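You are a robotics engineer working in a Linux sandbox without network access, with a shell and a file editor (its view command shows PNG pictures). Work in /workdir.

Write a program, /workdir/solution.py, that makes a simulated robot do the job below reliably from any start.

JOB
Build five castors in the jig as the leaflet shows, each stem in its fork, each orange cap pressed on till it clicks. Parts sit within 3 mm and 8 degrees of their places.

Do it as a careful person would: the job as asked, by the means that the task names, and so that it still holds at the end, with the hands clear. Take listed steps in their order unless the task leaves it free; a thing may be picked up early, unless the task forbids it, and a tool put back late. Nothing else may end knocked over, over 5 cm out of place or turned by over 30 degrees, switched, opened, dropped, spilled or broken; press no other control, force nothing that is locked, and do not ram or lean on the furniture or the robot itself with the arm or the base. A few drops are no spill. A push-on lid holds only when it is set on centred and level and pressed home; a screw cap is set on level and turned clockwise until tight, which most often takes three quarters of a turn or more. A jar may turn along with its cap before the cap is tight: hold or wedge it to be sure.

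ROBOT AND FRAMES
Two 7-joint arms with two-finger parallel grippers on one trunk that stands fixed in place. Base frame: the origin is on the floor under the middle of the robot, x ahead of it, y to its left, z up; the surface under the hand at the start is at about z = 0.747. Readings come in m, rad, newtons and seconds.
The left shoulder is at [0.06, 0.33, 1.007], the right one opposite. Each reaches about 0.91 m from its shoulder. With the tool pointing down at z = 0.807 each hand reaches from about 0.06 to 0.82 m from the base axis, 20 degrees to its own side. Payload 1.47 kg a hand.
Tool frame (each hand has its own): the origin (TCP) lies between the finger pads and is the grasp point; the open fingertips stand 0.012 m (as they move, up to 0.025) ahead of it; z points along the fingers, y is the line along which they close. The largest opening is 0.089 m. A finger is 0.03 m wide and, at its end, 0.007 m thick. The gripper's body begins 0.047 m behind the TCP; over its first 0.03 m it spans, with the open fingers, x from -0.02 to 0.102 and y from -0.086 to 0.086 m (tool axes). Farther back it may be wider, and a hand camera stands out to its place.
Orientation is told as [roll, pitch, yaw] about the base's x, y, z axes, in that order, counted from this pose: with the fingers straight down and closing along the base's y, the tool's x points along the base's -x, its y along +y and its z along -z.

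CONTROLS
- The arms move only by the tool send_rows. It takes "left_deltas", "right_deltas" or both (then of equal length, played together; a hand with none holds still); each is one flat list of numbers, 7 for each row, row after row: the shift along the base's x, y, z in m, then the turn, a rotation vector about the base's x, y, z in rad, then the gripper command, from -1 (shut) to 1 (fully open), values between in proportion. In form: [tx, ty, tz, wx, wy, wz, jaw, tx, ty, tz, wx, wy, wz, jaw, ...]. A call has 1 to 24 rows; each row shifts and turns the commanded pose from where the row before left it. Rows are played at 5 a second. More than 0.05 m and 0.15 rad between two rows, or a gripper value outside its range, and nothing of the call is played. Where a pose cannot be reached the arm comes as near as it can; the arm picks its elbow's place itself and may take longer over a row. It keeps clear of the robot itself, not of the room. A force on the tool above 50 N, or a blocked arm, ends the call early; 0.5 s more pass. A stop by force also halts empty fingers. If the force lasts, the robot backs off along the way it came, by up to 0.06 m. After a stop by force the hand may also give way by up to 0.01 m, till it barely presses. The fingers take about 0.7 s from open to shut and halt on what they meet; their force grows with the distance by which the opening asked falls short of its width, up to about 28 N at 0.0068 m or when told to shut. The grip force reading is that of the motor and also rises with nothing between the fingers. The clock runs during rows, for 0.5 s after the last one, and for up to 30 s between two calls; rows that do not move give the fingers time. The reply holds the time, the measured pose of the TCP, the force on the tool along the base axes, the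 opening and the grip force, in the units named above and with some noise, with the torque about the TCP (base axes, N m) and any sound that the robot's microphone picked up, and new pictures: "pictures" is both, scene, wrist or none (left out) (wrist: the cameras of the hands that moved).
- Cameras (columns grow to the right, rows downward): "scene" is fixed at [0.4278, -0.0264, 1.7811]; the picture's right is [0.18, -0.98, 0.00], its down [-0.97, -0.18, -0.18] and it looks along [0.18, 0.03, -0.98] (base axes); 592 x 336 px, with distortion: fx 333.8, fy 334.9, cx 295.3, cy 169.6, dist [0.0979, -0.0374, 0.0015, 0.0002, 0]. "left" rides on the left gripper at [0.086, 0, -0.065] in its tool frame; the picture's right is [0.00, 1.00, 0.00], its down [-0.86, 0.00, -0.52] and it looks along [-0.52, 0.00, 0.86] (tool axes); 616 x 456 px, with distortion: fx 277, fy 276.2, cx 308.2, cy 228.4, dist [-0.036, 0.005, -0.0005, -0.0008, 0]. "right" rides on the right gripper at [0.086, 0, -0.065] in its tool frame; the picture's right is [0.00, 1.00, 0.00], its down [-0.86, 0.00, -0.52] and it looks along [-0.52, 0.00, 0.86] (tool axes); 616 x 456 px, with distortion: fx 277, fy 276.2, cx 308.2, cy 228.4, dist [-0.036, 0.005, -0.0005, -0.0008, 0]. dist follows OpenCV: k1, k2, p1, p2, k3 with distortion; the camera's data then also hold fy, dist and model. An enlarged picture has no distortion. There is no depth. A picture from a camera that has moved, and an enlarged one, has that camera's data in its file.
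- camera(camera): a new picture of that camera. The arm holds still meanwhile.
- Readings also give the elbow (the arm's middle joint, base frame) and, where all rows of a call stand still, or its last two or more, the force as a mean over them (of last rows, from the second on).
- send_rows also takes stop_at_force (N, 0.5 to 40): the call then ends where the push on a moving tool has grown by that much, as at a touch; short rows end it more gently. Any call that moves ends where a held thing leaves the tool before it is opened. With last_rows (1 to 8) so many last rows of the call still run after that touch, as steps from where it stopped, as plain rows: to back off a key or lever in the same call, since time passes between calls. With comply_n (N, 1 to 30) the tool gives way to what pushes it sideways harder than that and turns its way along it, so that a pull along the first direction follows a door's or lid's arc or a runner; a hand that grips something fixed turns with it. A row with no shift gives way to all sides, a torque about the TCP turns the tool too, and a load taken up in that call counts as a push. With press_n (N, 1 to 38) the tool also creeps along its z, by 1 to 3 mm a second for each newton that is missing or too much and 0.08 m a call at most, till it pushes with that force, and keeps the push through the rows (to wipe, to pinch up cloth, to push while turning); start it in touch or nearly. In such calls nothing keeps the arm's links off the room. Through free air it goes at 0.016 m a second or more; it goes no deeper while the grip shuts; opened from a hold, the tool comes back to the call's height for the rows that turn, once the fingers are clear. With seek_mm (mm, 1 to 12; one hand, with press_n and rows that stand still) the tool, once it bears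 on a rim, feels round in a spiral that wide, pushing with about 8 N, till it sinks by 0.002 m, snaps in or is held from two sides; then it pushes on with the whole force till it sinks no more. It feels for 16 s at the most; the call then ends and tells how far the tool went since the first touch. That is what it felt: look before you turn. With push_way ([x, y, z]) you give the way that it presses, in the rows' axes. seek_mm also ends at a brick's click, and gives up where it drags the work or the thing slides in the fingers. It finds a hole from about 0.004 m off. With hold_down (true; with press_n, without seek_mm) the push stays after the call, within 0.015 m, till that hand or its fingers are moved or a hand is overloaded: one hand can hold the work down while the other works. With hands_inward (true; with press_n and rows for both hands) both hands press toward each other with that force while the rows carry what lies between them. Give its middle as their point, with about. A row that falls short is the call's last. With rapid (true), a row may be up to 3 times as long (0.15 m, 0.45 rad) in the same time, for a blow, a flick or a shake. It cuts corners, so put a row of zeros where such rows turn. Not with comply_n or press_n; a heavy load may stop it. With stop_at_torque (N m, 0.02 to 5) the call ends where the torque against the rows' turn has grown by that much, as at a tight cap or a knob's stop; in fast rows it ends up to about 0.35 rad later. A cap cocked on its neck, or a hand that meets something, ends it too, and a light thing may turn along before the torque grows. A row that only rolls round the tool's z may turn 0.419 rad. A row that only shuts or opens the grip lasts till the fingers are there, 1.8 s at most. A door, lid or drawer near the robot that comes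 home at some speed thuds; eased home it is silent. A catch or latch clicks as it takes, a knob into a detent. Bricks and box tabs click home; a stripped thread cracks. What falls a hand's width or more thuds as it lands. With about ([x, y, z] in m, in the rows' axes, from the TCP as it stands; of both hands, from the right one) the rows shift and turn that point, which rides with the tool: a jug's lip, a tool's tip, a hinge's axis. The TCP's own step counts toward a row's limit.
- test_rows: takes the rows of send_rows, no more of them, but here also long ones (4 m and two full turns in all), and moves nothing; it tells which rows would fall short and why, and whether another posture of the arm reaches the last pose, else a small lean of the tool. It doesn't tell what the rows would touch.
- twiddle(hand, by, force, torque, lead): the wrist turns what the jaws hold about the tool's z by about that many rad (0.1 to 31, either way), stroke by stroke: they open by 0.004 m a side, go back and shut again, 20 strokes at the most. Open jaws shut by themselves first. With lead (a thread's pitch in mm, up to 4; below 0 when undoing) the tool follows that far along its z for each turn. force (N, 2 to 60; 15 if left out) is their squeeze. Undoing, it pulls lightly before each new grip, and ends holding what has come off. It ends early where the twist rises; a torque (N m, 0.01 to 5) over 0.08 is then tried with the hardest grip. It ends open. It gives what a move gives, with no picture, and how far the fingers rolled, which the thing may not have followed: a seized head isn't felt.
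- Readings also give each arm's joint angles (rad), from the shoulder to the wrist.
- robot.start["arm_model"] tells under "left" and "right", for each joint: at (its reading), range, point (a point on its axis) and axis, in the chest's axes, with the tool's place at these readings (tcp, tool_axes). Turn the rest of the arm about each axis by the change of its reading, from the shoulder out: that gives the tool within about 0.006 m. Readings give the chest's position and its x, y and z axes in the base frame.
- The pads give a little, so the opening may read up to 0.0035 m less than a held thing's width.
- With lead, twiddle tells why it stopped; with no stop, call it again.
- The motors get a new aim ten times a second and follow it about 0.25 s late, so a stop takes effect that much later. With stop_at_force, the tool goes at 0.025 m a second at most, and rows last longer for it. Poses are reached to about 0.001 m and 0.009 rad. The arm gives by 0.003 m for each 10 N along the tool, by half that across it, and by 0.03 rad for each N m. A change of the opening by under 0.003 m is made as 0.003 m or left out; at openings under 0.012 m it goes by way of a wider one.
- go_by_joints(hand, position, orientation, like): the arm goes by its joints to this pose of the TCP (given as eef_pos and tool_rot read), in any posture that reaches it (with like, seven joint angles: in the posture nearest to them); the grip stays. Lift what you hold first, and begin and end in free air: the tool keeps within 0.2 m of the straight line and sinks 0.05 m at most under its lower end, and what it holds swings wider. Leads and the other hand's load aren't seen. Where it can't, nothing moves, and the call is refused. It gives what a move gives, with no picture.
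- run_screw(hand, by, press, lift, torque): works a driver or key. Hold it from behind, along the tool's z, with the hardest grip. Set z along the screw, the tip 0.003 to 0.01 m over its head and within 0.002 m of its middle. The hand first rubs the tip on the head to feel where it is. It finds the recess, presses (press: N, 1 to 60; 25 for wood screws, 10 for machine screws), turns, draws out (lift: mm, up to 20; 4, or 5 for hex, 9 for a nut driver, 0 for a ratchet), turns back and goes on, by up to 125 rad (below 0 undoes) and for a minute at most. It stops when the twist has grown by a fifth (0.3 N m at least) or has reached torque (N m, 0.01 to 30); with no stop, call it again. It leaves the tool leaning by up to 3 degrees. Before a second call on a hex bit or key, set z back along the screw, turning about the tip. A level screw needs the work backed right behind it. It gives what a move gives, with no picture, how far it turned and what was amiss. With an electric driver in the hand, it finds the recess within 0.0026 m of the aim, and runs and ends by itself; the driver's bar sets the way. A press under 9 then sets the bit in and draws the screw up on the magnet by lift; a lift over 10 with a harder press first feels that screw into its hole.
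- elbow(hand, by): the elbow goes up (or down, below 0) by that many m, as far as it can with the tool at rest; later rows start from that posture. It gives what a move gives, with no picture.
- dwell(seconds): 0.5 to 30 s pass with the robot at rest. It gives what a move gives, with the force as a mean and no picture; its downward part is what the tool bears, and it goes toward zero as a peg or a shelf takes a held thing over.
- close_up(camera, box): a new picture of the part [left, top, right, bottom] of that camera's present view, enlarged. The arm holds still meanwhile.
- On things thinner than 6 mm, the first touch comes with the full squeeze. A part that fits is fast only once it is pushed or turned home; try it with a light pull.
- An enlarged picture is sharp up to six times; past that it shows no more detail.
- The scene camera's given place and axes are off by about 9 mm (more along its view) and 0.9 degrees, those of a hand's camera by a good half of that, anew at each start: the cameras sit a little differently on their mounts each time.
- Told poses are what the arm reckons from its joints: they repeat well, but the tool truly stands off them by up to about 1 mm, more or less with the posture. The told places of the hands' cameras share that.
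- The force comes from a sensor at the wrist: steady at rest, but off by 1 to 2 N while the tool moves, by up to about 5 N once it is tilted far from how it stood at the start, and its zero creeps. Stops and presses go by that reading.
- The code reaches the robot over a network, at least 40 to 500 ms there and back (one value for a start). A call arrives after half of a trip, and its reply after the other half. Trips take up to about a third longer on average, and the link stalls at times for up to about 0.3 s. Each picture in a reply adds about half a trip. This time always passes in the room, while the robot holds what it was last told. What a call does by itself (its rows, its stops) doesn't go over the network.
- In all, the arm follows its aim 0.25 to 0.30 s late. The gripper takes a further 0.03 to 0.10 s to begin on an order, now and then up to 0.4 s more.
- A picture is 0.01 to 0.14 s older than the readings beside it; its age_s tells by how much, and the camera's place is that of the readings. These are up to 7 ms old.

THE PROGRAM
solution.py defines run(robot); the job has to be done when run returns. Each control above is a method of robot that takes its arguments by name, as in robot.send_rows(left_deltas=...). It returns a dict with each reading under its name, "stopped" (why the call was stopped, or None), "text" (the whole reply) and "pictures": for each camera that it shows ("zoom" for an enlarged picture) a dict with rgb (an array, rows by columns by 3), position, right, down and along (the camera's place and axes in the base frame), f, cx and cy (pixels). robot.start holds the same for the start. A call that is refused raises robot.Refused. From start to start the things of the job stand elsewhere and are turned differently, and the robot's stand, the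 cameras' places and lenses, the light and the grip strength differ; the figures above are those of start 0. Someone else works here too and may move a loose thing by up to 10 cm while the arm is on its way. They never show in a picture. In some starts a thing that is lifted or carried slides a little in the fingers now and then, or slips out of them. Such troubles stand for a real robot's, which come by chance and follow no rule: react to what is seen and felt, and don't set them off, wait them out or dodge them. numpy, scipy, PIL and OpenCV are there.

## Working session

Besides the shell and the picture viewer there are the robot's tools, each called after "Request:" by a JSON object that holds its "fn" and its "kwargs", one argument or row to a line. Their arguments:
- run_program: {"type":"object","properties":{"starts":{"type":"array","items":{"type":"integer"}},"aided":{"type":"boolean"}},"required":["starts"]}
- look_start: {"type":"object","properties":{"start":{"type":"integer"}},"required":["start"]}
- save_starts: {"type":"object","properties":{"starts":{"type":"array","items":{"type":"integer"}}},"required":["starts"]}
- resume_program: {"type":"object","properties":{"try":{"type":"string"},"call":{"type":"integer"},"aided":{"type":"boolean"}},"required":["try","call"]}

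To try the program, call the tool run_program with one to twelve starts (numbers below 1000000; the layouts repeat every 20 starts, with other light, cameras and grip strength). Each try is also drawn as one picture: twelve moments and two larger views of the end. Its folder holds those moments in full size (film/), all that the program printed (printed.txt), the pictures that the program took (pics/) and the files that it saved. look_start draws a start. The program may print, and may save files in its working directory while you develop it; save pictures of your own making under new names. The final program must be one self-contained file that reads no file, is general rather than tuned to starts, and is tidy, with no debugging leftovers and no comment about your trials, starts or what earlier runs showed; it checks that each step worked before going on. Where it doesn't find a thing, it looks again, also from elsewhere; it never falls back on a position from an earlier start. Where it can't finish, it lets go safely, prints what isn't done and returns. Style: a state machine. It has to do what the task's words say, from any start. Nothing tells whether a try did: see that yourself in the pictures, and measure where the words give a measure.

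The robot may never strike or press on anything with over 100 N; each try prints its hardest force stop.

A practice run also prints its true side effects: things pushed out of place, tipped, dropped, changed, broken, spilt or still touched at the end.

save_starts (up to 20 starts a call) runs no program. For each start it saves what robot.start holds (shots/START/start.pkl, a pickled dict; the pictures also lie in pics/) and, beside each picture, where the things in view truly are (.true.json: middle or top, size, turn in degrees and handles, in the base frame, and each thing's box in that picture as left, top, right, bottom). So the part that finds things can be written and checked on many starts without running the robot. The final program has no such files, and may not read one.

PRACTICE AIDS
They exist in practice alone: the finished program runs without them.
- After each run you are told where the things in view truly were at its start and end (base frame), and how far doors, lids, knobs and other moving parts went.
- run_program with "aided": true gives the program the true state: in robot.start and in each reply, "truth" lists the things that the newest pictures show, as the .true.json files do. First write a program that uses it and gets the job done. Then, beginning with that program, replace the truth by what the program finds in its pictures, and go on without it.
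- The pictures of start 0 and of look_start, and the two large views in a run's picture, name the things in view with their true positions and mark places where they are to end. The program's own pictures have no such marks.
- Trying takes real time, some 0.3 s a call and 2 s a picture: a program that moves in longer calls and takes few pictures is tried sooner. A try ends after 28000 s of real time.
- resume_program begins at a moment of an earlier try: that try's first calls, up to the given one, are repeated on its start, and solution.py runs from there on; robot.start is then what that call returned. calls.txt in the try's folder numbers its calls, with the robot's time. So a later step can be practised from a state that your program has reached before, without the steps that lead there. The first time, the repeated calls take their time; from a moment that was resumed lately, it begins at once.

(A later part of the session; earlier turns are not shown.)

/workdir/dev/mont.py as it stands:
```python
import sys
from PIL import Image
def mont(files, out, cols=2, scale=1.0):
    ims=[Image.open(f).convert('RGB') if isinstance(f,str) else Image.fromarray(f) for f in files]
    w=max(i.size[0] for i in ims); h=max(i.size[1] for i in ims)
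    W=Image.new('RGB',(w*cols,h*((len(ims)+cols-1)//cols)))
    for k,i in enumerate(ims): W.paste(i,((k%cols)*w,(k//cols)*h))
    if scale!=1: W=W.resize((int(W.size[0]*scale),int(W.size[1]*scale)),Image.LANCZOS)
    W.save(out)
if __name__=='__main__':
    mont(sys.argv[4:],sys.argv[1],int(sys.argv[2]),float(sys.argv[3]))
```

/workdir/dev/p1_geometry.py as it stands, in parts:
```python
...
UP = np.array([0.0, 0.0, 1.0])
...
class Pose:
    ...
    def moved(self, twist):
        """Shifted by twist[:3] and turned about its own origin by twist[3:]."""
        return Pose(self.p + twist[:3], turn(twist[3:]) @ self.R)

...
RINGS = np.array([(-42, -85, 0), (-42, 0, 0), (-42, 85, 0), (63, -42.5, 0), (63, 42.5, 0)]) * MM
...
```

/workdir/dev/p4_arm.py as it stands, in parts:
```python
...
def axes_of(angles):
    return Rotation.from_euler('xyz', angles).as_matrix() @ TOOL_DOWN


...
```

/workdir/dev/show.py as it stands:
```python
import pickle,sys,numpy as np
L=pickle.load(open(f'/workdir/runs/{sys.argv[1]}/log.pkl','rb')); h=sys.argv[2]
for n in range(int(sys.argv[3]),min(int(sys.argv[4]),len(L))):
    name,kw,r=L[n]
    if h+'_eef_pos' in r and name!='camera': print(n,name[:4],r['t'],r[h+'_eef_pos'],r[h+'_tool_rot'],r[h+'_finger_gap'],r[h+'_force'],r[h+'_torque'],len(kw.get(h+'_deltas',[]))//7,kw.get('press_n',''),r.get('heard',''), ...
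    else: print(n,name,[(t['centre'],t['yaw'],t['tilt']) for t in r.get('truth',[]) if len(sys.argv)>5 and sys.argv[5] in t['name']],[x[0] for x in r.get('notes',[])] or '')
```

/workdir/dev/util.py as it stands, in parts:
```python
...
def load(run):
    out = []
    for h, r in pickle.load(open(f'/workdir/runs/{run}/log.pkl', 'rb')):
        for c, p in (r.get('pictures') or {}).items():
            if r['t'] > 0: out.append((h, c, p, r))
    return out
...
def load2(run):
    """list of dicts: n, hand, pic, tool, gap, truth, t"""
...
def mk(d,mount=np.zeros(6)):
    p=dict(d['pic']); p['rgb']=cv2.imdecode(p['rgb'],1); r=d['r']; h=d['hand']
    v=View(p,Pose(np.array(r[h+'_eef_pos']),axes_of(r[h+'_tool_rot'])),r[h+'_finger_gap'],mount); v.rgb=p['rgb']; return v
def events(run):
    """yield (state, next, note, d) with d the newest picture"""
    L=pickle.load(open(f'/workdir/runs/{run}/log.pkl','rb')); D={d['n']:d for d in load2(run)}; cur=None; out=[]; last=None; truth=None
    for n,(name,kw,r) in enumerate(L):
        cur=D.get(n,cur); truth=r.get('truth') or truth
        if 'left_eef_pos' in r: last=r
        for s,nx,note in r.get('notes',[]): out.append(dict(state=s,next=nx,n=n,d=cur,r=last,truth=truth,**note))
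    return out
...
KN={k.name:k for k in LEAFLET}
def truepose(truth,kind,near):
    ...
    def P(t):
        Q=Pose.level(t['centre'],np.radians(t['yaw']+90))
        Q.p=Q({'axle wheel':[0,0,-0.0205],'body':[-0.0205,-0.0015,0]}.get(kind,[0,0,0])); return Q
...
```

```bash
cd /workdir; python3 dev/show.py 009_start29 right 260 345 cap | cut -c1-220
```

```text
260 camera [([0.502, -0.299, 0.753], -81.0, 0)] ['approach']
261 send 443.9 [0.502, -0.3001, 0.7752] [-0.002, 0.0, 0.558] 0.0356 [0.5, -0.5, 0.0] [0.07, 0.07, 0.0] 17    
262 send 445.1 [0.5019, -0.3001, 0.7752] [-0.002, 0.0, 0.56] 0.022 [0.5, -0.2, 0.0] [0.04, 0.08, 0.0] 1    
263 close_up [([0.502, -0.3, 0.753], -81.0, 0)] ['grip']
264 send 446.7 [0.5016, -0.3001, 0.7954] [-0.002, 0.0, 0.56] 0.022 [0.5, -0.3, -0.3] [0.03, 0.08, 0.0] 3    
265 send 450.1 [0.5049, 0.0649, 0.851] [0.0, 0.003, 1.258] 0.022 [0.4, -0.3, -0.2] [0.04, 0.06, 0.0] 14    
266 close_up [([0.505, 0.066, 0.829], -41.0, 0)] 
267 camera [([0.505, 0.066, 0.829], -41.0, 0)] ['carry']
268 send 452.0 [0.505, 0.0655, 0.8408] [0.0, 0.003, 1.258] 0.022 [0.6, -0.3, -0.1] [0.05, 0.07, 0.01] 5    
269 send 454.5 [0.5053, 0.0654, 0.8309] [0.0, -0.005, 1.259] 0.022 [0.2, -0.7, 0.4] [0.03, 0.05, 0.01] 8    row 8 ['insert']
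270 send 456.7 [0.5054, 0.0655, 0.831] [-0.005, -0.009, 1.258] 0.022 [0.0, -0.9, 0.9] [0.01, 0.09, 0.0] 23    row 8 
271 send 460.0 [0.5068, 0.0666, 0.8291] [-0.012, -0.009, 1.258] 0.022 [0.0, -1.1, 0.2] [0.02, 0.09, -0.01] 23  snap  row 1 ['press']
272 send 461.1 [0.5071, 0.0676, 0.829] [-0.012, -0.009, 1.258] 0.0364 [0.6, -0.4, -0.3] [0.06, 0.08, 0.01] 1    
273 send 462.5 [0.5071, 0.0669, 0.8505] [-0.012, -0.009, 1.258] 0.0364 [0.6, -0.2, -0.2] [0.03, 0.09, 0.0] 4    
274 camera [([0.505, 0.066, 0.808], -41.0, 0)] ['release', 'choose']
275 send 466.9 [0.6109, -0.2917, 0.8501] [-0.002, -0.005, 0.56] 0.0364 [0.7, -0.4, -0.3] [0.06, 0.11, 0.01] 13    
276 camera [([0.505, 0.066, 0.808], -41.0, 0)] ['approach']
277 send 471.1 [0.6118, -0.2923, 0.7751] [0.007, 0.0, 0.56] 0.0364 [0.8, -0.2, -0.1] [0.03, 0.11, 0.01] 17    
278 send 472.3 [0.6119, -0.2923, 0.7752] [0.0, 0.007, 0.56] 0.0216 [0.7, -0.5, 0.4] [0.06, 0.05, 0.01] 1    
279 close_up [([0.505, 0.066, 0.808], -41.0, 0)] ['grip']
280 send 473.9 [0.6108, -0.2923, 0.7955] [0.002, 0.007, 0.56] 0.0216 [0.8, -0.2, -0.3] [0.03, 0.11, 0.02] 3    
281 send 476.9 [0.6111, 0.0239, 0.8517] [0.0, 0.002, 1.117] 0.0216 [0.7, -0.3, -0.3] [0.05, 0.1, 0.0] 12    
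282 close_up [([0.505, 0.066, 0.808], -41.0, 0)] 
283 camera [([0.505, 0.066, 0.808], -41.0, 0)] ['carry']
284 send 478.9 [0.611, 0.0237, 0.8402] [0.0, 0.011, 1.117] 0.0216 [0.6, -0.4, -0.2] [0.05, 0.08, 0.0] 5    
285 send 481.2 [0.6114, 0.0236, 0.831] [0.002, 0.002, 1.117] 0.0216 [0.8, -0.4, 0.3] [0.03, 0.12, 0.01] 8    row 8 ['insert']
286 send 483.5 [0.6116, 0.0243, 0.8312] [0.002, 0.002, 1.117] 0.0216 [0.2, -0.8, 0.7] [0.06, 0.11, 0.01] 23    row 9 
287 send 487.4 [0.6117, 0.0246, 0.8281] [-0.002, -0.007, 1.119] 0.0216 [0.3, 0.0, 0.9] [0.12, 0.09, 0.01] 23  snap  row 1 ['press']
288 send 488.4 [0.6113, 0.0236, 0.8271] [-0.004, 0.003, 1.117] 0.0356 [0.7, -0.3, -0.2] [0.05, 0.1, 0.01] 1    
289 send 489.9 [0.6103, 0.0236, 0.8509] [-0.004, 0.003, 1.117] 0.0356 [0.5, -0.6, -0.3] [0.09, 0.08, 0.0] 4    
290 camera [([0.505, 0.066, 0.808], -41.0, 0)] ['release', 'choose']
291 send 494.0 [0.6964, -0.2935, 0.8494] [0.003, 0.004, 0.559] 0.0356 [0.5, -0.5, -0.3] [0.09, 0.09, 0.0] 12    
292 camera [([0.505, 0.066, 0.808], -41.0, 0)] ['approach']
293 send 498.2 [0.6957, -0.2925, 0.7749] [0.003, 0.004, 0.559] 0.0356 [0.6, -0.3, -0.1] [0.04, 0.1, 0.01] 17    
294 send 499.4 [0.6957, -0.2924, 0.775] [-0.003, -0.001, 0.558] 0.0216 [0.7, -0.5, -0.2] [0.08, 0.1, 0.0] 1    
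295 close_up [([0.505, 0.066, 0.808], -41.0, 0)] ['grip']
296 send 501.0 [0.6955, -0.2923, 0.7958] [-0.003, -0.001, 0.558] 0.0216 [0.6, -0.5, -0.4] [0.07, 0.08, -0.01] 3    
297 send 504.2 [0.5056, -0.0201, 0.8508] [-0.002, -0.004, 1.115] 0.0216 [0.8, -0.6, -0.2] [0.09, 0.11, 0.0] 13    
298 close_up [([0.505, 0.066, 0.808], -41.0, 0)] 
299 camera [([0.505, 0.066, 0.808], -41.0, 0)] ['carry']
300 send 506.2 [0.5053, -0.0206, 0.8405] [-0.002, -0.004, 1.115] 0.0216 [0.6, -0.5, -0.1] [0.08, 0.09, -0.01] 5    
301 send 508.2 [0.5058, -0.0193, 0.8341] [-0.002, 0.005, 1.115] 0.0216 [0.4, -0.5, -0.3] [0.06, 0.07, 0.01] 8    row 7 
302 send 509.2 [0.5056, -0.0196, 0.8402] [-0.002, 0.005, 1.115] 0.0216 [0.5, -0.5, -0.4] [0.07, 0.07, 0.0] 2    
303 send 510.4 [0.5048, -0.0213, 0.84] [-0.002, -0.004, 1.116] 0.0216 [0.5, -0.5, -0.3] [0.08, 0.07, 0.0] 3    
304 send 512.9 [0.5058, -0.0207, 0.8303] [-0.002, -0.004, 1.116] 0.0216 [0.2, -0.4, 0.7] [0.06, 0.08, 0.0] 8    row 8 ['insert']
305 send 515.0 [0.5055, -0.0208, 0.8303] [-0.002, -0.004, 1.116] 0.0216 [0.3, -0.2, 0.8] [0.09, 0.12, 0.0] 23    row 8 
306 send 518.5 [0.5064, -0.019, 0.8282] [-0.007, -0.011, 1.115] 0.0216 [-0.2, -1.3, 1.9] [0.08, 0.11, 0.01] 23    row 1 
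307 send 522.2 [0.507, -0.0183, 0.8283] [-0.007, -0.01, 1.117] 0.0216 [-1.7, -1.5, 4.0] [0.04, 0.16, 0.0] 23    row 1 ['press']
308 send 524.1 [0.5065, -0.0187, 0.8283] [-0.007, -0.01, 1.115] 0.0364 [0.6, -0.3, -0.3] [0.05, 0.08, 0.01] 1    
309 send 525.5 [0.507, -0.0184, 0.8488] [-0.007, -0.01, 1.115] 0.0364 [0.7, -0.3, -0.2] [0.04, 0.1, 0.0] 4    
310 camera [([0.505, 0.066, 0.808], -41.0, 0)] ['release', 'choose']
311 send 530.1 [0.759, -0.2908, 0.8504] [0.004, 0.0, 0.558] 0.0364 [0.6, -0.5, 0.0] [0.07, 0.09, 0.0] 13    
312 camera [([0.505, 0.066, 0.808], -41.0, 0)] ['approach']
313 send 534.2 [0.7591, -0.2902, 0.7749] [-0.003, -0.005, 0.558] 0.0364 [0.7, -0.4, 0.0] [0.06, 0.09, 0.01] 17    
314 send 535.3 [0.7589, -0.2903, 0.7746] [-0.003, -0.005, 0.558] 0.022 [0.7, -0.3, -0.1] [0.04, 0.11, 0.0] 1    
315 close_up [([0.505, 0.066, 0.808], -41.0, 0)] ['grip']
316 send 536.9 [0.7587, -0.2904, 0.7949] [-0.003, -0.005, 0.558] 0.022 [0.6, -0.4, -0.2] [0.06, 0.09, 0.0] 3    
317 send 539.7 [0.6101, -0.0617, 0.8511] [-0.003, 0.004, 0.979] 0.022 [0.5, -0.4, -0.3] [0.06, 0.06, 0.0] 11    
318 close_up [([0.505, 0.066, 0.808], -41.0, 0)] 
319 camera [([0.505, 0.066, 0.808], -41.0, 0)] ['carry']
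320 send 541.6 [0.6109, -0.0628, 0.8402] [-0.003, -0.005, 0.979] 0.022 [0.4, -0.4, 0.0] [0.05, 0.06, 0.0] 5    
321 send 543.6 [0.6101, -0.0619, 0.8304] [-0.002, -0.005, 0.979] 0.022 [0.8, -0.3, 0.6] [0.04, 0.08, 0.01] 8    row 7 ['insert']
322 send 545.9 [0.6106, -0.0617, 0.8304] [-0.007, -0.012, 0.979] 0.022 [0.3, -0.6, 1.1] [0.04, 0.11, 0.0] 23    row 9 
323 send 549.5 [0.6109, -0.0618, 0.8277] [-0.007, -0.014, 0.979] 0.0216 [0.2, 0.0, 0.8] [0.1, 0.05, 0.01] 23  snap  row 1 ['press']
324 send 550.5 [0.6097, -0.0627, 0.8269] [-0.007, -0.014, 0.979] 0.036 [0.8, -0.4, 0.3] [0.01, 0.09, 0.02] 1    
325 send 552.0 [0.6096, -0.0625, 0.8505] [-0.005, -0.012, 0.979] 0.036 [0.6, -0.4, -0.3] [0.05, 0.09, 0.01] 4    
326 camera [([0.505, 0.066, 0.808], -41.0, 0)] ['release', 'choose']
327 send 556.0 [0.8104, -0.3001, 0.8531] [0.002, -0.218, 0.558] 0.036 [0.5, -0.5, -0.1] [0.08, 0.08, 0.03] 11    
328 camera [([0.505, 0.066, 0.808], -41.0, 0)] ['approach']
329 send 560.1 [0.8111, -0.3002, 0.7774] [0.002, -0.218, 0.558] 0.036 [0.6, -0.6, 0.4] [0.09, 0.12, 0.03] 17    
330 send 561.1 [0.8111, -0.3002, 0.7775] [0.002, -0.218, 0.558] 0.022 [0.5, -0.4, 0.1] [0.07, 0.08, 0.03] 1    
331 close_up [([0.505, 0.066, 0.808], -41.0, 0)] ['grip']
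332 send 562.7 [0.8109, -0.3, 0.7973] [0.002, -0.218, 0.558] 0.022 [0.5, -0.4, 0.0] [0.07, 0.09, 0.02] 3    
333 send 566.1 [0.5022, -0.1092, 0.8542] [0.0, -0.218, 0.983] 0.022 [0.6, -0.4, 0.1] [0.05, 0.09, 0.02] 14    
334 close_up [([0.505, 0.066, 0.808], -41.0, 0)] 
335 camera [([0.505, 0.066, 0.808], -41.0, 0)] ['carry']
336 send 568.0 [0.5029, -0.1084, 0.844] [0.0, -0.18, 0.983] 0.022 [0.5, -0.5, -0.1] [0.08, 0.08, 0.03] 5    
337 send 570.3 [0.5035, -0.1088, 0.8335] [0.0, -0.18, 0.983] 0.022 [0.7, 0.0, 0.7] [0.06, 0.1, 0.02] 8    row 8 ['insert']
338 send 572.4 [0.5037, -0.1086, 0.8333] [-0.004, -0.189, 0.984] 0.022 [0.5, -0.4, 0.9] [0.05, 0.08, 0.03] 23    row 7 
339 send 575.7 [0.5055, -0.1078, 0.8305] [-0.002, -0.188, 0.986] 0.0216 [-0.9, -0.4, 2.7] [0.09, 0.17, 0.03] 23    row 1 
340 send 579.3 [0.5056, -0.1076, 0.8304] [-0.002, -0.189, 0.985] 0.0216 [-1.9, -0.9, 4.6] [0.08, 0.16, 0.03] 23    row 1 ['press']
341 send 580.7 [0.5053, -0.1079, 0.8303] [-0.002, -0.189, 0.985] 0.0364 [0.6, -0.5, 0.0] [0.08, 0.09, 0.02] 1    
342 send 582.1 [0.5054, -0.1076, 0.8517] [-0.002, -0.189, 0.985] 0.0364 [0.7, -0.4, -0.1] [0.06, 0.11, 0.03] 4    
343 camera [([0.505, 0.066, 0.808], -41.0, 0)] ['release', 'choose']
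344 send 585.7 [0.5105, -0.4951, 0.9764] [0.002, 0.0, 0.253] 0.0364 [0.4, -0.3, -0.3] [0.04, 0.07, 0.0] 14    ['finish']
```

```bash
cd /workdir/dev; cat > t9.py <<'EOF'
from util import *
import collections
S=collections.defaultdict(list)
for run in sys.argv[1:]:
    ev=events(run)
    for i,e in enumerate(ev):
        if (e['state'],e['next'])==('grip','CARRY'):
            v=mk(e['d'],e['mount']); H=Pose(*e['held']); P=v.tool@H; T,t=truepose(e['truth'],e['kind'],P.p)
            if T is not None and t['tilt']<2: S[(e['kind'],'grip',run)].append(np.r_[(T.p-P.p)@v.tool.R*1e3, H.p*1e3])
        if (e['state'],e['next'])==('approach','GRIP'):
            v=mk(e['d'],e['mount']); P=Pose(*e['pose']); T,t=truepose(e['truth'],e['kind'],P.p)
            if T is not None and t['tilt']<2: S[(e['kind'],'hover',run)].append(np.r_[(T.p-P.p)@v.tool.R*1e3,0,0,0])
        if e['state']=='insert' and e['next'] in('RELEASE','PRESS'):
            h=e['hand']; r=e['r']; tool=Pose(np.array(r[h+'_eef_pos']),axes_of(r[h+'_tool_rot'])); H=Pose(*e['held']); J=Pose(*e['jig'])
            G=J(RINGS[e['seat']]+UP*KN[e['kind']].seated)
            S[(e['kind'],'seated',run)].append(np.r_[(G-(tool@H).p)@tool.R*1e3,0,0,0])
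for k in sorted(S): a=np.array(S[k]); print(*k,len(a),a.mean(0).round(1)[:6 if k[1]=='grip' else 3],a.std(0).round(1)[:3])
EOF
python3 t9.py 009_start2{4,7,9} 009_start3{0,1}
```

```text
axle wheel grip 009_start24 5 [ 0.4 -0.4  0.3  1.7  0.1 45.6] [0.1 0.4 0. ]
axle wheel grip 009_start27 5 [-0.3  0.1  0.5  2.  -0.1 45.2] [0.3 0.1 0.1]
axle wheel grip 009_start29 5 [ 0.4  0.3 -0.4  2.1 -0.2 45.2] [0.3 0.2 0. ]
axle wheel grip 009_start30 5 [-0.4 -0.1 -0.1  2.   0.2 45.2] [0.4 0.4 0.1]
axle wheel grip 009_start31 5 [ 0.1 -0.1  0.5  1.6  0.2 45.3] [0.3 0.2 0. ]
axle wheel hover 009_start24 5 [ 0.5 -0.6  0.3] [0.3 0.3 0.1]
axle wheel hover 009_start27 5 [-0.3  0.5  0.5] [0.3 0.4 0.1]
axle wheel hover 009_start29 5 [ 0.3  0.2 -0.4] [0.2 0.2 0. ]
axle wheel hover 009_start30 5 [-0.4  0.  -0.1] [0.4 0.4 0.1]
axle wheel hover 009_start31 5 [-0.  -0.   0.5] [0.1 0.3 0. ]
axle wheel seated 009_start24 5 [0.2 0.3 0.8] [0.4 0.4 0.9]
axle wheel seated 009_start27 5 [-0.  -0.1  0.4] [0.4 0.2 0.8]
axle wheel seated 009_start29 5 [0.3 0.2 0.3] [0.3 0.2 1. ]
axle wheel seated 009_start30 5 [0.3 0.2 0.2] [0.3 0.2 0.2]
axle wheel seated 009_start31 5 [ 0.   0.2 -0. ] [0.3 0.3 0.3]
body grip 009_start24 5 [-0.4  0.1  0.2 -0.4  3.9 17.1] [0.2 0.5 0. ]
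body grip 009_start27 5 [-0.8  0.1  0.8 -0.1  4.3 16.7] [0.5 0.3 0. ]
body grip 009_start29 5 [-0.1  0.7  0.4 -0.2  3.9 16.3] [0.2 0.3 0. ]
body grip 009_start30 5 [-0.2  0.8  1.1 -0.1  3.9 17.2] [0.4 0.3 0. ]
body grip 009_start31 4 [ 0.8  1.   1.4 -0.4  3.9 15.5] [0.1 0.1 0. ]
body hover 009_start24 5 [-0.7  0.8  0.2] [0.2 0.1 0.1]
body hover 009_start27 5 [-0.8  0.4  0.8] [0.2 0.1 0.1]
body hover 009_start29 5 [-0.1  1.   0.4] [0.2 0.  0. ]
body hover 009_start30 5 [-0.4  1.   1.1] [0.2 0.1 0. ]
body hover 009_start31 4 [0.4 1.2 1.4] [0.3 0.1 0. ]
body seated 009_start24 5 [ 0.   0.3 -0. ] [0.3 0.6 0.1]
body seated 009_start27 5 [-0.3  0.2  0.2] [0.4 0.2 0.5]
body seated 009_start29 5 [-0.2  0.4 -0. ] [0.2 0.4 0.3]
body seated 009_start30 5 [-0.1  0.2 -0.2] [0.4 0.3 0.2]
body seated 009_start31 3 [-0.4  0.5 -0.1] [0.2 0.2 0.3]
cap grip 009_start24 1 [ 0.1  0.4  0.5  0.6  0.1 20.7] [0. 0. 0.]
cap grip 009_start27 1 [ 0.3 -0.7  0.1 -0.6  0.6 22. ] [0. 0. 0.]
cap grip 009_start29 1 [-0.1  0.2  0.7 -0.1 -0.1 21.5] [0. 0. 0.]
cap grip 009_start30 1 [-0.6 -0.4  1.4  0.1  0.1 20.4] [0. 0. 0.]
cap hover 009_start24 1 [0.1 0.2 0.5] [0. 0. 0.]
cap hover 009_start27 1 [-0.1 -0.4  1.1] [0. 0. 0.]
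cap hover 009_start29 1 [-0.2  0.9  0.7] [0. 0. 0.]
cap hover 009_start30 1 [-0.2  0.8  1.4] [0. 0. 0.]
cap seated 009_start24 1 [0.7 0.7 1.2] [0. 0. 0.]
cap seated 009_start27 5 [-0.3 -0.2  1.5] [0.4 0.1 0.2]
cap seated 009_start29 5 [0.3 0.2 1.4] [0.3 0.3 0.2]
cap seated 009_start30 4 [-0.4 -0.3  3. ] [0.8 0.4 1.4]
plain wheel grip 009_start24 5 [ 0.4 -0.3  0.8  0.6  0.  17.1] [0.1 0.2 0. ]
plain wheel grip 009_start27 5 [-0.4  0.3  1.   0.2 -0.1 17.7] [0.3 0.4 0.1]
plain wheel grip 009_start29 5 [ 0.2  0.5  0.1  0.2 -0.1 17.6] [0.1 0.4 0. ]
plain wheel grip 009_start30 5 [-0.6  0.1  0.4  0.1  0.1 17.6] [0.4 0.2 0.1]
plain wheel hover 009_start24 6 [ 0.5 -0.2  0.8] [0.5 0.3 0. ]
plain wheel hover 009_start27 5 [-0.3  0.   1. ] [0.5 0.3 0. ]
plain wheel hover 009_start29 5 [0.4 0.4 0.1] [0.3 0.4 0. ]
plain wheel hover 009_start30 5 [-0.2  0.4  0.4] [0.3 0.1 0.1]
plain wheel seated 009_start24 5 [-0.5  0.   0.1] [0.6 0.4 0.2]
plain wheel seated 009_start27 5 [-0.8  0.1 -0.2] [0.5 0.4 0.2]
plain wheel seated 009_start29 5 [-0.4  0.1  0.1] [0.6 0.2 0.2]
plain wheel seated 009_start30 5 [-0.7 -0.   0.1] [0.3 0.6 0.3]
```

```bash
cd /workdir/dev; cat > t10.py <<'EOF'
from util import *
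run,h,a,b=sys.argv[1],sys.argv[2],int(sys.argv[3]),int(sys.argv[4])
L=pickle.load(open(f'/workdir/runs/{run}/log.pkl','rb'))
C=None
for n,(name,kw,r) in enumerate(L):
    if h+'_eef_pos' not in r or name in('camera','close_up'): continue
    M=Pose(np.array(r[h+'_eef_pos']),axes_of(r[h+'_tool_rot']))
    if C is None or r['stopped'] or name=='go_by_joints': C=M; e='reset'
    elif h+'_deltas' in kw:
        D=np.array(kw[h+'_deltas']).reshape(-1,7)
        for row in D: C=C.moved(row[:6])
        e=(np.round((M.p-C.p)*1e3,1),np.round(Rotation.from_matrix(M.R@C.R.T).as_rotvec()*1e3),'move',np.round(D[:,:3].sum(0)*1e3,1),len(D))
    else: continue
    if a<=n<b: print(n,*e,r[h+'_joint angles'],sep=' ' if e!='reset' else '')
EOF
python3 t10.py 009_start24 right 285 330
```

```text
288reset[-0.461, 0.03, 0.112, 1.977, -0.002, 1.134, 2.543]
289 [-0.1 -0.1  0. ] [-1. -6. -1.] move [ -13.4  199.5 -125.8] 9 [-0.225, 0.07, 0.307, 2.327, -0.035, 0.742, 2.69]
291 [ 0.6  0.  -0.3] [-6. -2. -2.] move [ -0.3   1.  -76.2] 17 [-0.19, 0.262, 0.264, 2.358, -0.141, 0.538, 2.772]
292 [ 0.6  0.1 -0.4] [-6. -2. -1.] move [0. 0. 0.] 1 [-0.19, 0.262, 0.265, 2.358, -0.141, 0.538, 2.772]
294 [-0.   0.1 -0.5] [-6. -1. -2.] move [ 0.  0. 20.] 3 [-0.195, 0.208, 0.276, 2.354, -0.108, 0.592, 2.747]
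295 [-0.2 -0.6 -0.1] [ 2. -5.  0.] move [  7.3 359.5  57.7] 13 [0.284, 0.602, 0.545, 1.641, -0.356, 0.998, 2.824]
298 [-0.2 -0.  -0.4] [-1. -7.  0.] move [  0.7   1.2 -12.8] 5 [0.302, 0.627, 0.529, 1.639, -0.374, 0.983, 2.836]
299reset[0.307, 0.644, 0.52, 1.635, -0.375, 0.972, 2.834]
300reset[0.312, 0.642, 0.515, 1.641, -0.374, 0.965, 2.834]
301 [ 0.1  0.1 -0.1] [0. 0. 0.] move [0. 0. 0.] 1 [0.312, 0.642, 0.515, 1.641, -0.374, 0.965, 2.834]
302 [-0.5 -0.5 -0.1] [0. 0. 0.] move [ 0.   0.  22.2] 4 [0.309, 0.607, 0.524, 1.627, -0.351, 1.009, 2.82]
304 [-0.6 -0.8  0.4] [2. 1. 1.] move [ 101.4 -354.9   -0.1] 13 [-0.173, 0.401, 0.272, 1.878, -0.134, 0.881, 2.747]
306 [-0.7 -1.   0. ] [3. 2. 3.] move [ -0.1   0.4 -76.7] 17 [-0.171, 0.545, 0.264, 1.915, -0.206, 0.709, 2.794]
307 [-1.  -0.8 -0.5] [3. 2. 3.] move [0. 0. 0.] 1 [-0.171, 0.545, 0.264, 1.915, -0.206, 0.709, 2.796]
309 [-0.4 -0.2 -0.5] [3. 2. 3.] move [ 0.  0. 20.] 3 [-0.173, 0.506, 0.271, 1.909, -0.187, 0.752, 2.784]
310 [-0.1 -0.4  0. ] [ 5. -0.  2.] move [  3.  311.   57.6] 12 [0.284, 0.785, 0.426, 1.302, -0.328, 1.119, 2.759]
313 [-0.1 -0.9 -0.5] [5. 3. 2.] move [  0.5   1.4 -13. ] 5 [0.293, 0.812, 0.417, 1.292, -0.33, 1.11, 2.759]
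314reset[0.3, 0.82, 0.412, 1.288, -0.33, 1.105, 2.759]
315 [-0.6 -0.8 -0.2] [0. 0. 0.] move [0.  0.  4.1] 1 [0.298, 0.812, 0.412, 1.29, -0.326, 1.112, 2.759]
316 [-0.6 -1.3 -0.2] [ 3. -4.  0.] move [-0.4 -1.9  0.2] 3 [0.291, 0.798, 0.412, 1.316, -0.326, 1.091, 2.759]
317reset[0.295, 0.806, 0.405, 1.318, -0.328, 1.079, 2.759]
318 [0.3 0.7 0.6] [-11.   3.   0.] move [0.  0.  6.3] 2 [0.305, 0.806, 0.403, 1.293, -0.326, 1.11, 2.759]
319 [-0.  -0.3  0.6] [-11.   6.   0.] move [ 1.   1.7 -0.6] 3 [0.302, 0.81, 0.405, 1.29, -0.321, 1.108, 2.756]
320reset[0.307, 0.813, 0.398, 1.297, -0.323, 1.089, 2.758]
321 [-0.5 -0.1  0. ] [0. 0. 0.] move [0.  0.  4.2] 1 [0.305, 0.806, 0.4, 1.299, -0.319, 1.094, 2.758]
322 [-0.1 -0.3 -0.2] [-0.  4.  0.] move [-1.9 -1.1 -0. ] 3 [0.305, 0.805, 0.4, 1.299, -0.316, 1.105, 2.754]
323reset[0.305, 0.805, 0.394, 1.314, -0.318, 1.08, 2.756]
324 [-1.1  0.9 -0.2] [ 1. -0. -0.] move [0.  0.  5.3] 2 [0.307, 0.794, 0.396, 1.316, -0.314, 1.087, 2.758]
325 [-1.4  0.5 -0.3] [ 0.  3. -0.] move [ 3.1 -1.8  0.2] 3 [0.307, 0.808, 0.393, 1.292, -0.311, 1.107, 2.747]
326reset[0.312, 0.817, 0.387, 1.286, -0.311, 1.1, 2.747]
327 [-0.1 -0.4  0.1] [0. 0. 0.] move [0.  0.  4.6] 1 [0.311, 0.81, 0.387, 1.286, -0.307, 1.108, 2.745]
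328 [ 0.1 -0.5  0. ] [ 3. -6. -0.] move [-3.3 -1.9 -0.1] 3 [0.304, 0.789, 0.389, 1.325, -0.307, 1.082, 2.749]
329reset[0.307, 0.799, 0.384, 1.325, -0.305, 1.075, 2.747]
```

```bash
cd /workdir; sed -n '1,5p;205,212p;310,315p' runs/009_start24/calls.txt | cut -c1-200; python3 dev/show.py 009_start24 left 199 218 plain | cut -c1-160; python3 dev/show.py 009_start31 right 155 190 | cut -c1-200; cat dev/e4.py | head -50
```

```text
1 1.4 s go_by_joints
2 4.6 s go_by_joints
3 4.9 s camera
4 9.0 s send_rows
5 9.3 s camera
205 435.6 s send_rows
206 438.9 s send_rows
207 439.1 s close_up
208 439.5 s camera
209 441.4 s send_rows
210 443.5 s send_rows
211 444.7 s send_rows
212 446.1 s send_rows
310 625.8 s send_rows
311 626.0 s close_up
312 626.4 s camera
313 628.3 s send_rows
314 630.4 s send_rows
315 631.3 s send_rows
199 go_b 424.1 [0.5106, 0.4943, 0.9772] [-0.005, 0.004, 0.948] 0.0336 [0.1, -0.1, 0.0] [0.03, 0.01, 0.0] 0    ['choose']
200 send 427.5 [0.4861, 0.2315, 0.851] [0.007, -0.002, 0.279] 0.0616 [0.3, 0.0, 0.1] [-0.01, 0.03, 0.0] 11    
201 camera [([0.487, 0.235, 0.756], -86.0, 0), ([0.577, 0.237, 0.756], -87.0, 0), ([0.661, 0.251, 0.756], -85.0, 0), ([0.745, 0.24, 0.756], -103.0, 0), ([0.82, 
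202 send 432.0 [0.4868, 0.2354, 0.7735] [-0.003, -0.001, 0.281] 0.0616 [0.3, -0.2, 0.2] [0.04, 0.04, 0.0] 17    
203 send 433.7 [0.4868, 0.2354, 0.7738] [-0.003, -0.001, 0.281] 0.0491 [0.3, -0.1, 0.2] [0.02, 0.04, 0.0] 1    
204 close_up [([0.486, 0.235, 0.756], -86.0, 0), ([0.577, 0.237, 0.756], -87.0, 0), ([0.661, 0.251, 0.756], -85.0, 0), ([0.745, 0.24, 0.756], -103.0, 0), ([0.82
205 send 435.6 [0.4862, 0.235, 0.7938] [-0.002, -0.001, 0.281] 0.0491 [0.3, -0.1, -0.3] [0.03, 0.03, -0.01] 3    
206 send 438.9 [0.5059, -0.104, 0.8508] [-0.003, 0.0, 0.417] 0.0491 [0.1, 0.0, -0.1] [0.01, 0.02, 0.0] 13    
207 close_up [([0.505, -0.104, 0.833], -78.0, 0), ([0.577, 0.237, 0.756], -87.0, 0), ([0.661, 0.251, 0.756], -85.0, 0), ([0.745, 0.24, 0.756], -103.0, 0), ([0.8
208 camera [([0.505, -0.104, 0.833], -78.0, 0), ([0.577, 0.237, 0.756], -87.0, 0), ([0.661, 0.251, 0.756], -85.0, 0), ([0.745, 0.24, 0.756], -103.0, 0), ([0.82,
209 send 441.4 [0.5068, -0.1043, 0.8383] [-0.002, 0.0, 0.415] 0.0491 [0.1, -0.2, -0.2] [0.04, 0.01, 0.0] 5    
210 send 443.5 [0.5065, -0.1043, 0.8332] [-0.003, 0.0, 0.417] 0.0491 [0.0, 0.3, -0.1] [-0.02, 0.04, 0.0] 14    row 7 
211 send 444.7 [0.5061, -0.1047, 0.8386] [-0.002, 0.0, 0.417] 0.0491 [0.0, -0.1, -0.4] [0.03, 0.0, 0.0] 2    
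212 send 446.1 [0.5053, -0.1052, 0.8389] [-0.002, 0.0, 0.415] 0.0491 [0.1, -0.1, -0.2] [0.03, 0.01, -0.01] 3    
213 send 449.8 [0.5053, -0.1051, 0.8121] [-0.003, -0.009, 0.424] 0.0491 [0.2, 0.3, 0.7] [0.03, 0.02, 0.0] 14    row 1 ['insert']
214 send 451.0 [0.5052, -0.1052, 0.812] [-0.003, -0.009, 0.424] 0.0624 [0.1, 0.0, 0.2] [0.02, 0.01, 0.01] 1    
215 send 452.5 [0.5053, -0.1044, 0.851] [-0.007, -0.007, 0.424] 0.0624 [0.2, -0.2, 0.0] [0.03, 0.03, -0.01] 4    
216 camera [([0.505, -0.105, 0.794], -78.0, 0), ([0.577, 0.237, 0.756], -87.0, 0), ([0.661, 0.251, 0.756], -85.0, 0), ([0.745, 0.24, 0.756], -103.0, 0), ([0.82,
217 send 456.5 [0.5777, 0.2372, 0.8513] [-0.002, 0.0, 0.276] 0.0624 [0.1, -0.3, 0.2] [0.06, 0.01, -0.01] 12    
155 camera [] ['approach']
156 send 293.8 [0.7384, -0.201, 0.7841] [-0.004, -0.005, 0.605] 0.0656 [0.2, -0.2, 0.4] [0.03, 0.01, 0.0] 15    
157 send 295.5 [0.7382, -0.2009, 0.7836] [-0.002, -0.005, 0.605] 0.0516 [0.0, 0.0, 0.1] [0.01, -0.03, 0.01] 1    
158 close_up [] ['grip']
159 send 297.2 [0.7379, -0.2013, 0.8034] [-0.004, -0.005, 0.605] 0.0516 [-0.1, -0.2, -0.1] [0.02, -0.02, 0.0] 3    
160 send 301.3 [0.6141, -0.0597, 0.8584] [-0.002, 0.0, 2.184] 0.0512 [0.0, -0.2, 0.1] [0.03, 0.0, 0.0] 17    
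161 close_up [] 
162 camera [] ['carry']
163 send 304.4 [0.6146, -0.0555, 0.8336] [0.115, 0.166, 2.241] 0.0512 [0.2, -0.2, -0.2] [0.04, 0.03, 0.0] 8    
164 send 306.4 [0.6146, -0.0561, 0.828] [0.113, 0.164, 2.241] 0.0512 [-0.1, -0.2, 0.2] [0.08, 0.0, 0.01] 21    row 7 
165 send 307.6 [0.6143, -0.0565, 0.8345] [0.113, 0.166, 2.241] 0.0512 [0.0, 0.3, -0.1] [-0.03, -0.01, -0.01] 2    
166 send 308.9 [0.6158, -0.0576, 0.8343] [0.119, 0.173, 2.241] 0.0512 [0.3, -0.2, -0.2] [0.03, 0.05, -0.02] 3    
167 send 310.9 [0.6148, -0.0566, 0.8283] [0.114, 0.162, 2.241] 0.0512 [-0.7, 1.2, 0.3] [0.07, 0.07, 0.0] 21    row 7 
168 send 312.0 [0.6151, -0.0576, 0.8344] [0.114, 0.166, 2.241] 0.0512 [0.2, -0.1, -0.4] [0.01, 0.02, -0.01] 2    
169 send 313.3 [0.6141, -0.0556, 0.8338] [0.114, 0.164, 2.241] 0.0512 [0.2, 0.1, 0.2] [0.0, 0.04, 0.0] 3    
170 send 315.3 [0.6141, -0.0548, 0.8283] [0.112, 0.176, 2.241] 0.0512 [0.3, -0.1, 0.4] [0.01, 0.07, -0.01] 21    row 7 
171 send 316.4 [0.6134, -0.0546, 0.8351] [0.11, 0.176, 2.241] 0.0512 [0.0, 0.1, -0.3] [-0.01, 0.01, -0.01] 2    
172 send 317.7 [0.6131, -0.0569, 0.8339] [0.114, 0.164, 2.232] 0.0512 [0.2, 0.3, -0.1] [-0.03, 0.01, 0.0] 3    
173 send 319.8 [0.6136, -0.0562, 0.828] [0.115, 0.171, 2.241] 0.0512 [0.3, 0.2, 0.7] [0.07, 0.02, 0.0] 21    row 7 
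174 send 320.9 [0.6132, -0.0573, 0.835] [0.113, 0.173, 2.241] 0.0512 [0.3, 0.1, -0.2] [-0.01, 0.03, -0.01] 2    
175 send 322.2 [0.6149, -0.0552, 0.834] [0.115, 0.173, 2.241] 0.0512 [0.2, 0.2, 0.0] [-0.04, 0.01, 0.0] 3    
176 send 324.3 [0.6166, -0.0549, 0.8284] [0.119, 0.161, 2.241] 0.0512 [-0.1, 0.1, 0.4] [-0.04, 0.05, -0.02] 21    row 7 
177 send 325.4 [0.6157, -0.0562, 0.8346] [0.119, 0.161, 2.241] 0.0512 [0.2, -0.1, -0.3] [0.01, 0.03, -0.02] 2    
178 send 326.7 [0.6168, -0.0578, 0.8347] [0.115, 0.171, 2.241] 0.0512 [0.4, 0.4, 0.6] [0.01, 0.03, 0.0] 3    
179 send 328.2 [0.6157, -0.0585, 0.8348] [0.112, 0.171, 2.241] 0.0512 [0.1, 0.8, 0.9] [0.0, 0.04, -0.01] 21    row 5 
180 send 329.2 [0.6157, -0.0591, 0.8388] [0.114, 0.171, 2.241] 0.0512 [0.3, 0.3, 0.0] [-0.04, 0.02, -0.01] 1    
181 send 330.8 [0.6131, -0.0534, 0.8342] [0.112, 0.171, 2.241] 0.0512 [0.5, -0.1, 0.0] [0.02, 0.07, -0.01] 4    
182 send 332.7 [0.6121, -0.0545, 0.8281] [0.113, 0.161, 2.241] 0.0512 [0.8, 0.1, 1.0] [-0.01, 0.02, 0.0] 21    row 6 
183 send 333.8 [0.612, -0.0542, 0.8343] [0.113, 0.161, 2.241] 0.0512 [0.5, -0.2, 0.3] [0.05, 0.08, -0.02] 2    ['insert']
184 send 338.4 [0.511, -0.4941, 0.9772] [-0.002, 0.004, 0.246] 0.0512 [0.5, -0.1, 0.0] [0.01, 0.06, 0.0] 19    ['finish']

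def zoom_on(A, point, size):
    v = View(PROXY.start['pictures'][A.hand]); 
    told0 = Pose(np.array(PROXY.start[A.hand+'_eef_pos']), axes_of(PROXY.start[A.hand+'_tool_rot'])).inverse() @ v.told
    v.told = A.tool @ told0; v.remount(A.mount)
    c = v.project(np.array(point)); h = max(size * 277 / ((np.array(point) - v.camera.p) @ v.camera.R[:, 2]), 40)
    return A.look([max(c[0]-h*1.35,0), max(c[1]-h,0), min(c[0]+h*1.35,615), min(c[1]+h,455)])
def run(robot):
    arms = [Arm(robot, h) for h in ('left', 'right')]
    for A in arms:
        print(A.take_posture(A.resting_pose()), A.joints)
    J = find_jig(View(robot.camera(camera='scene')['pictures']['scene']), np.array([0.55, 0, 0]), 0.3, [0.75]); print(J.p)
    for A in arms:
        V = []
        for roll, lean, D in ((0.7, 0, .26), (0.7, .4, .21), (0.9, 0, .17), (2.1, 0.35, .22), (2.1, -0.3, .22), (3.5, 0, .2)):
            ok = A.move(A.viewpoint(J.p, roll, lean, D), settle=2); V.append(A.look())
            if len(V) == 1: J = find_jig(V[0], J.p, 0.05, J.p[2] + np.arange(-0.03, 0.031, 0.01))
            print(ok, A.joints)
        A.mount, J, q = calibrate(V, J); print(A.mount, J.p, q)
        T = {t['name']: t for t in sorted(PROXY.start['truth'], key=lambda t: -t['centre'][0])}
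        print(T)
        spots = [([0.5, 0.17, 0.77], 0.042), ([0.501, 0.245, 0.756], 0.032), ([0.505, 0.065, 0.754], 0.036), ([0.5555, 0.047, 0.768], 0.02)] if A.side > 0 else [([0.496, -0.215, 0.767], 0.055), ([0.515, -0.302, 0.753], 0.016)]
        for roll, lean, D in ((0.5, -0.3, .2), (0.5, .2, .17), (0.5, 0.75, .24), (2.0, 0.7, .24), (3.6, 0.4, .2), (5.0, 0.6, .22)):
            for pt, size in spots[:3] if roll > 1 else spots:
                P = A.viewpoint(np.array(pt), roll, lean, D)
                low = min((P.p + P.R @ [x, 0, z])[2] for x, z in ((0, 0.02), (0.102, -0.047)))
                P.p[2] += max(0, 0.83 - low)
                if A.move(P, settle=2): zoom_on(A, pt, size)
                else: print('miss', roll, lean, pt)
        A.move(Pose(np.r_[A.tool.p[:2], 0.97], tool_axes(A.bearing(A.tool.p) + 3, 0)), A.resting_pose()); print(A.joints)
```

```bash
cd /workdir/dev; cat mont.py; cat > t11.py <<'EOF'
from util import *
ims=[]
for a in sys.argv[2:]:
    run,ns=a.split(':'); D={d['n']:d for d in load2(run)}
    for n in ns.split(','):
        im=mk(D[int(n)]).rgb; im=cv2.resize((255*(im/255.)**0.75).astype(np.uint8),(616,456)); cv2.putText(im,run[-2:]+'#'+n,(5,20),0,0.7,(255,255,0),2); ims.append(im)
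from PIL import Image
c=2 if len(ims)<=4 else 3
while len(ims)%c: ims.append(ims[0]*0)
Image.fromarray(np.vstack([np.hstack(ims[i:i+c]) for i in range(0,len(ims),c)])).save('/tmp/'+sys.argv[1]+'.png')
EOF
python3 t11.py a 009_start31:158,161 009_start26:129,131 009_start28:158,160; python3 -c "
from util import *
print([ (d['n'],d['hand']) for d in load2('009_start25') if d['n']<36 or d['n']>164])"
```

```text
import sys
from PIL import Image
def mont(files, out, cols=2, scale=1.0):
    ims=[Image.open(f).convert('RGB') if isinstance(f,str) else Image.fromarray(f) for f in files]
    w=max(i.size[0] for i in ims); h=max(i.size[1] for i in ims)
    W=Image.new('RGB',(w*cols,h*((len(ims)+cols-1)//cols)))
    for k,i in enumerate(ims): W.paste(i,((k%cols)*w,(k//cols)*h))
    if scale!=1: W=W.resize((int(W.size[0]*scale),int(W.size[1]*scale)),Image.LANCZOS)
    W.save(out)
if __name__=='__main__':
    mont(sys.argv[4:],sys.argv[1],int(sys.argv[2]),float(sys.argv[3]))
[(5, 'right'), (7, 'right'), (9, 'right'), (11, 'right'), (13, 'right'), (15, 'right'), (17, 'right'), (21, 'left'), (23, 'left'), (25, 'left'), (27, 'left'), (29, 'left'), (31, 'left'), (33, 'left'), (35, 'left'), (166, 'right'), (170, 'left'), (172, 'left'), (176, 'right')]
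```

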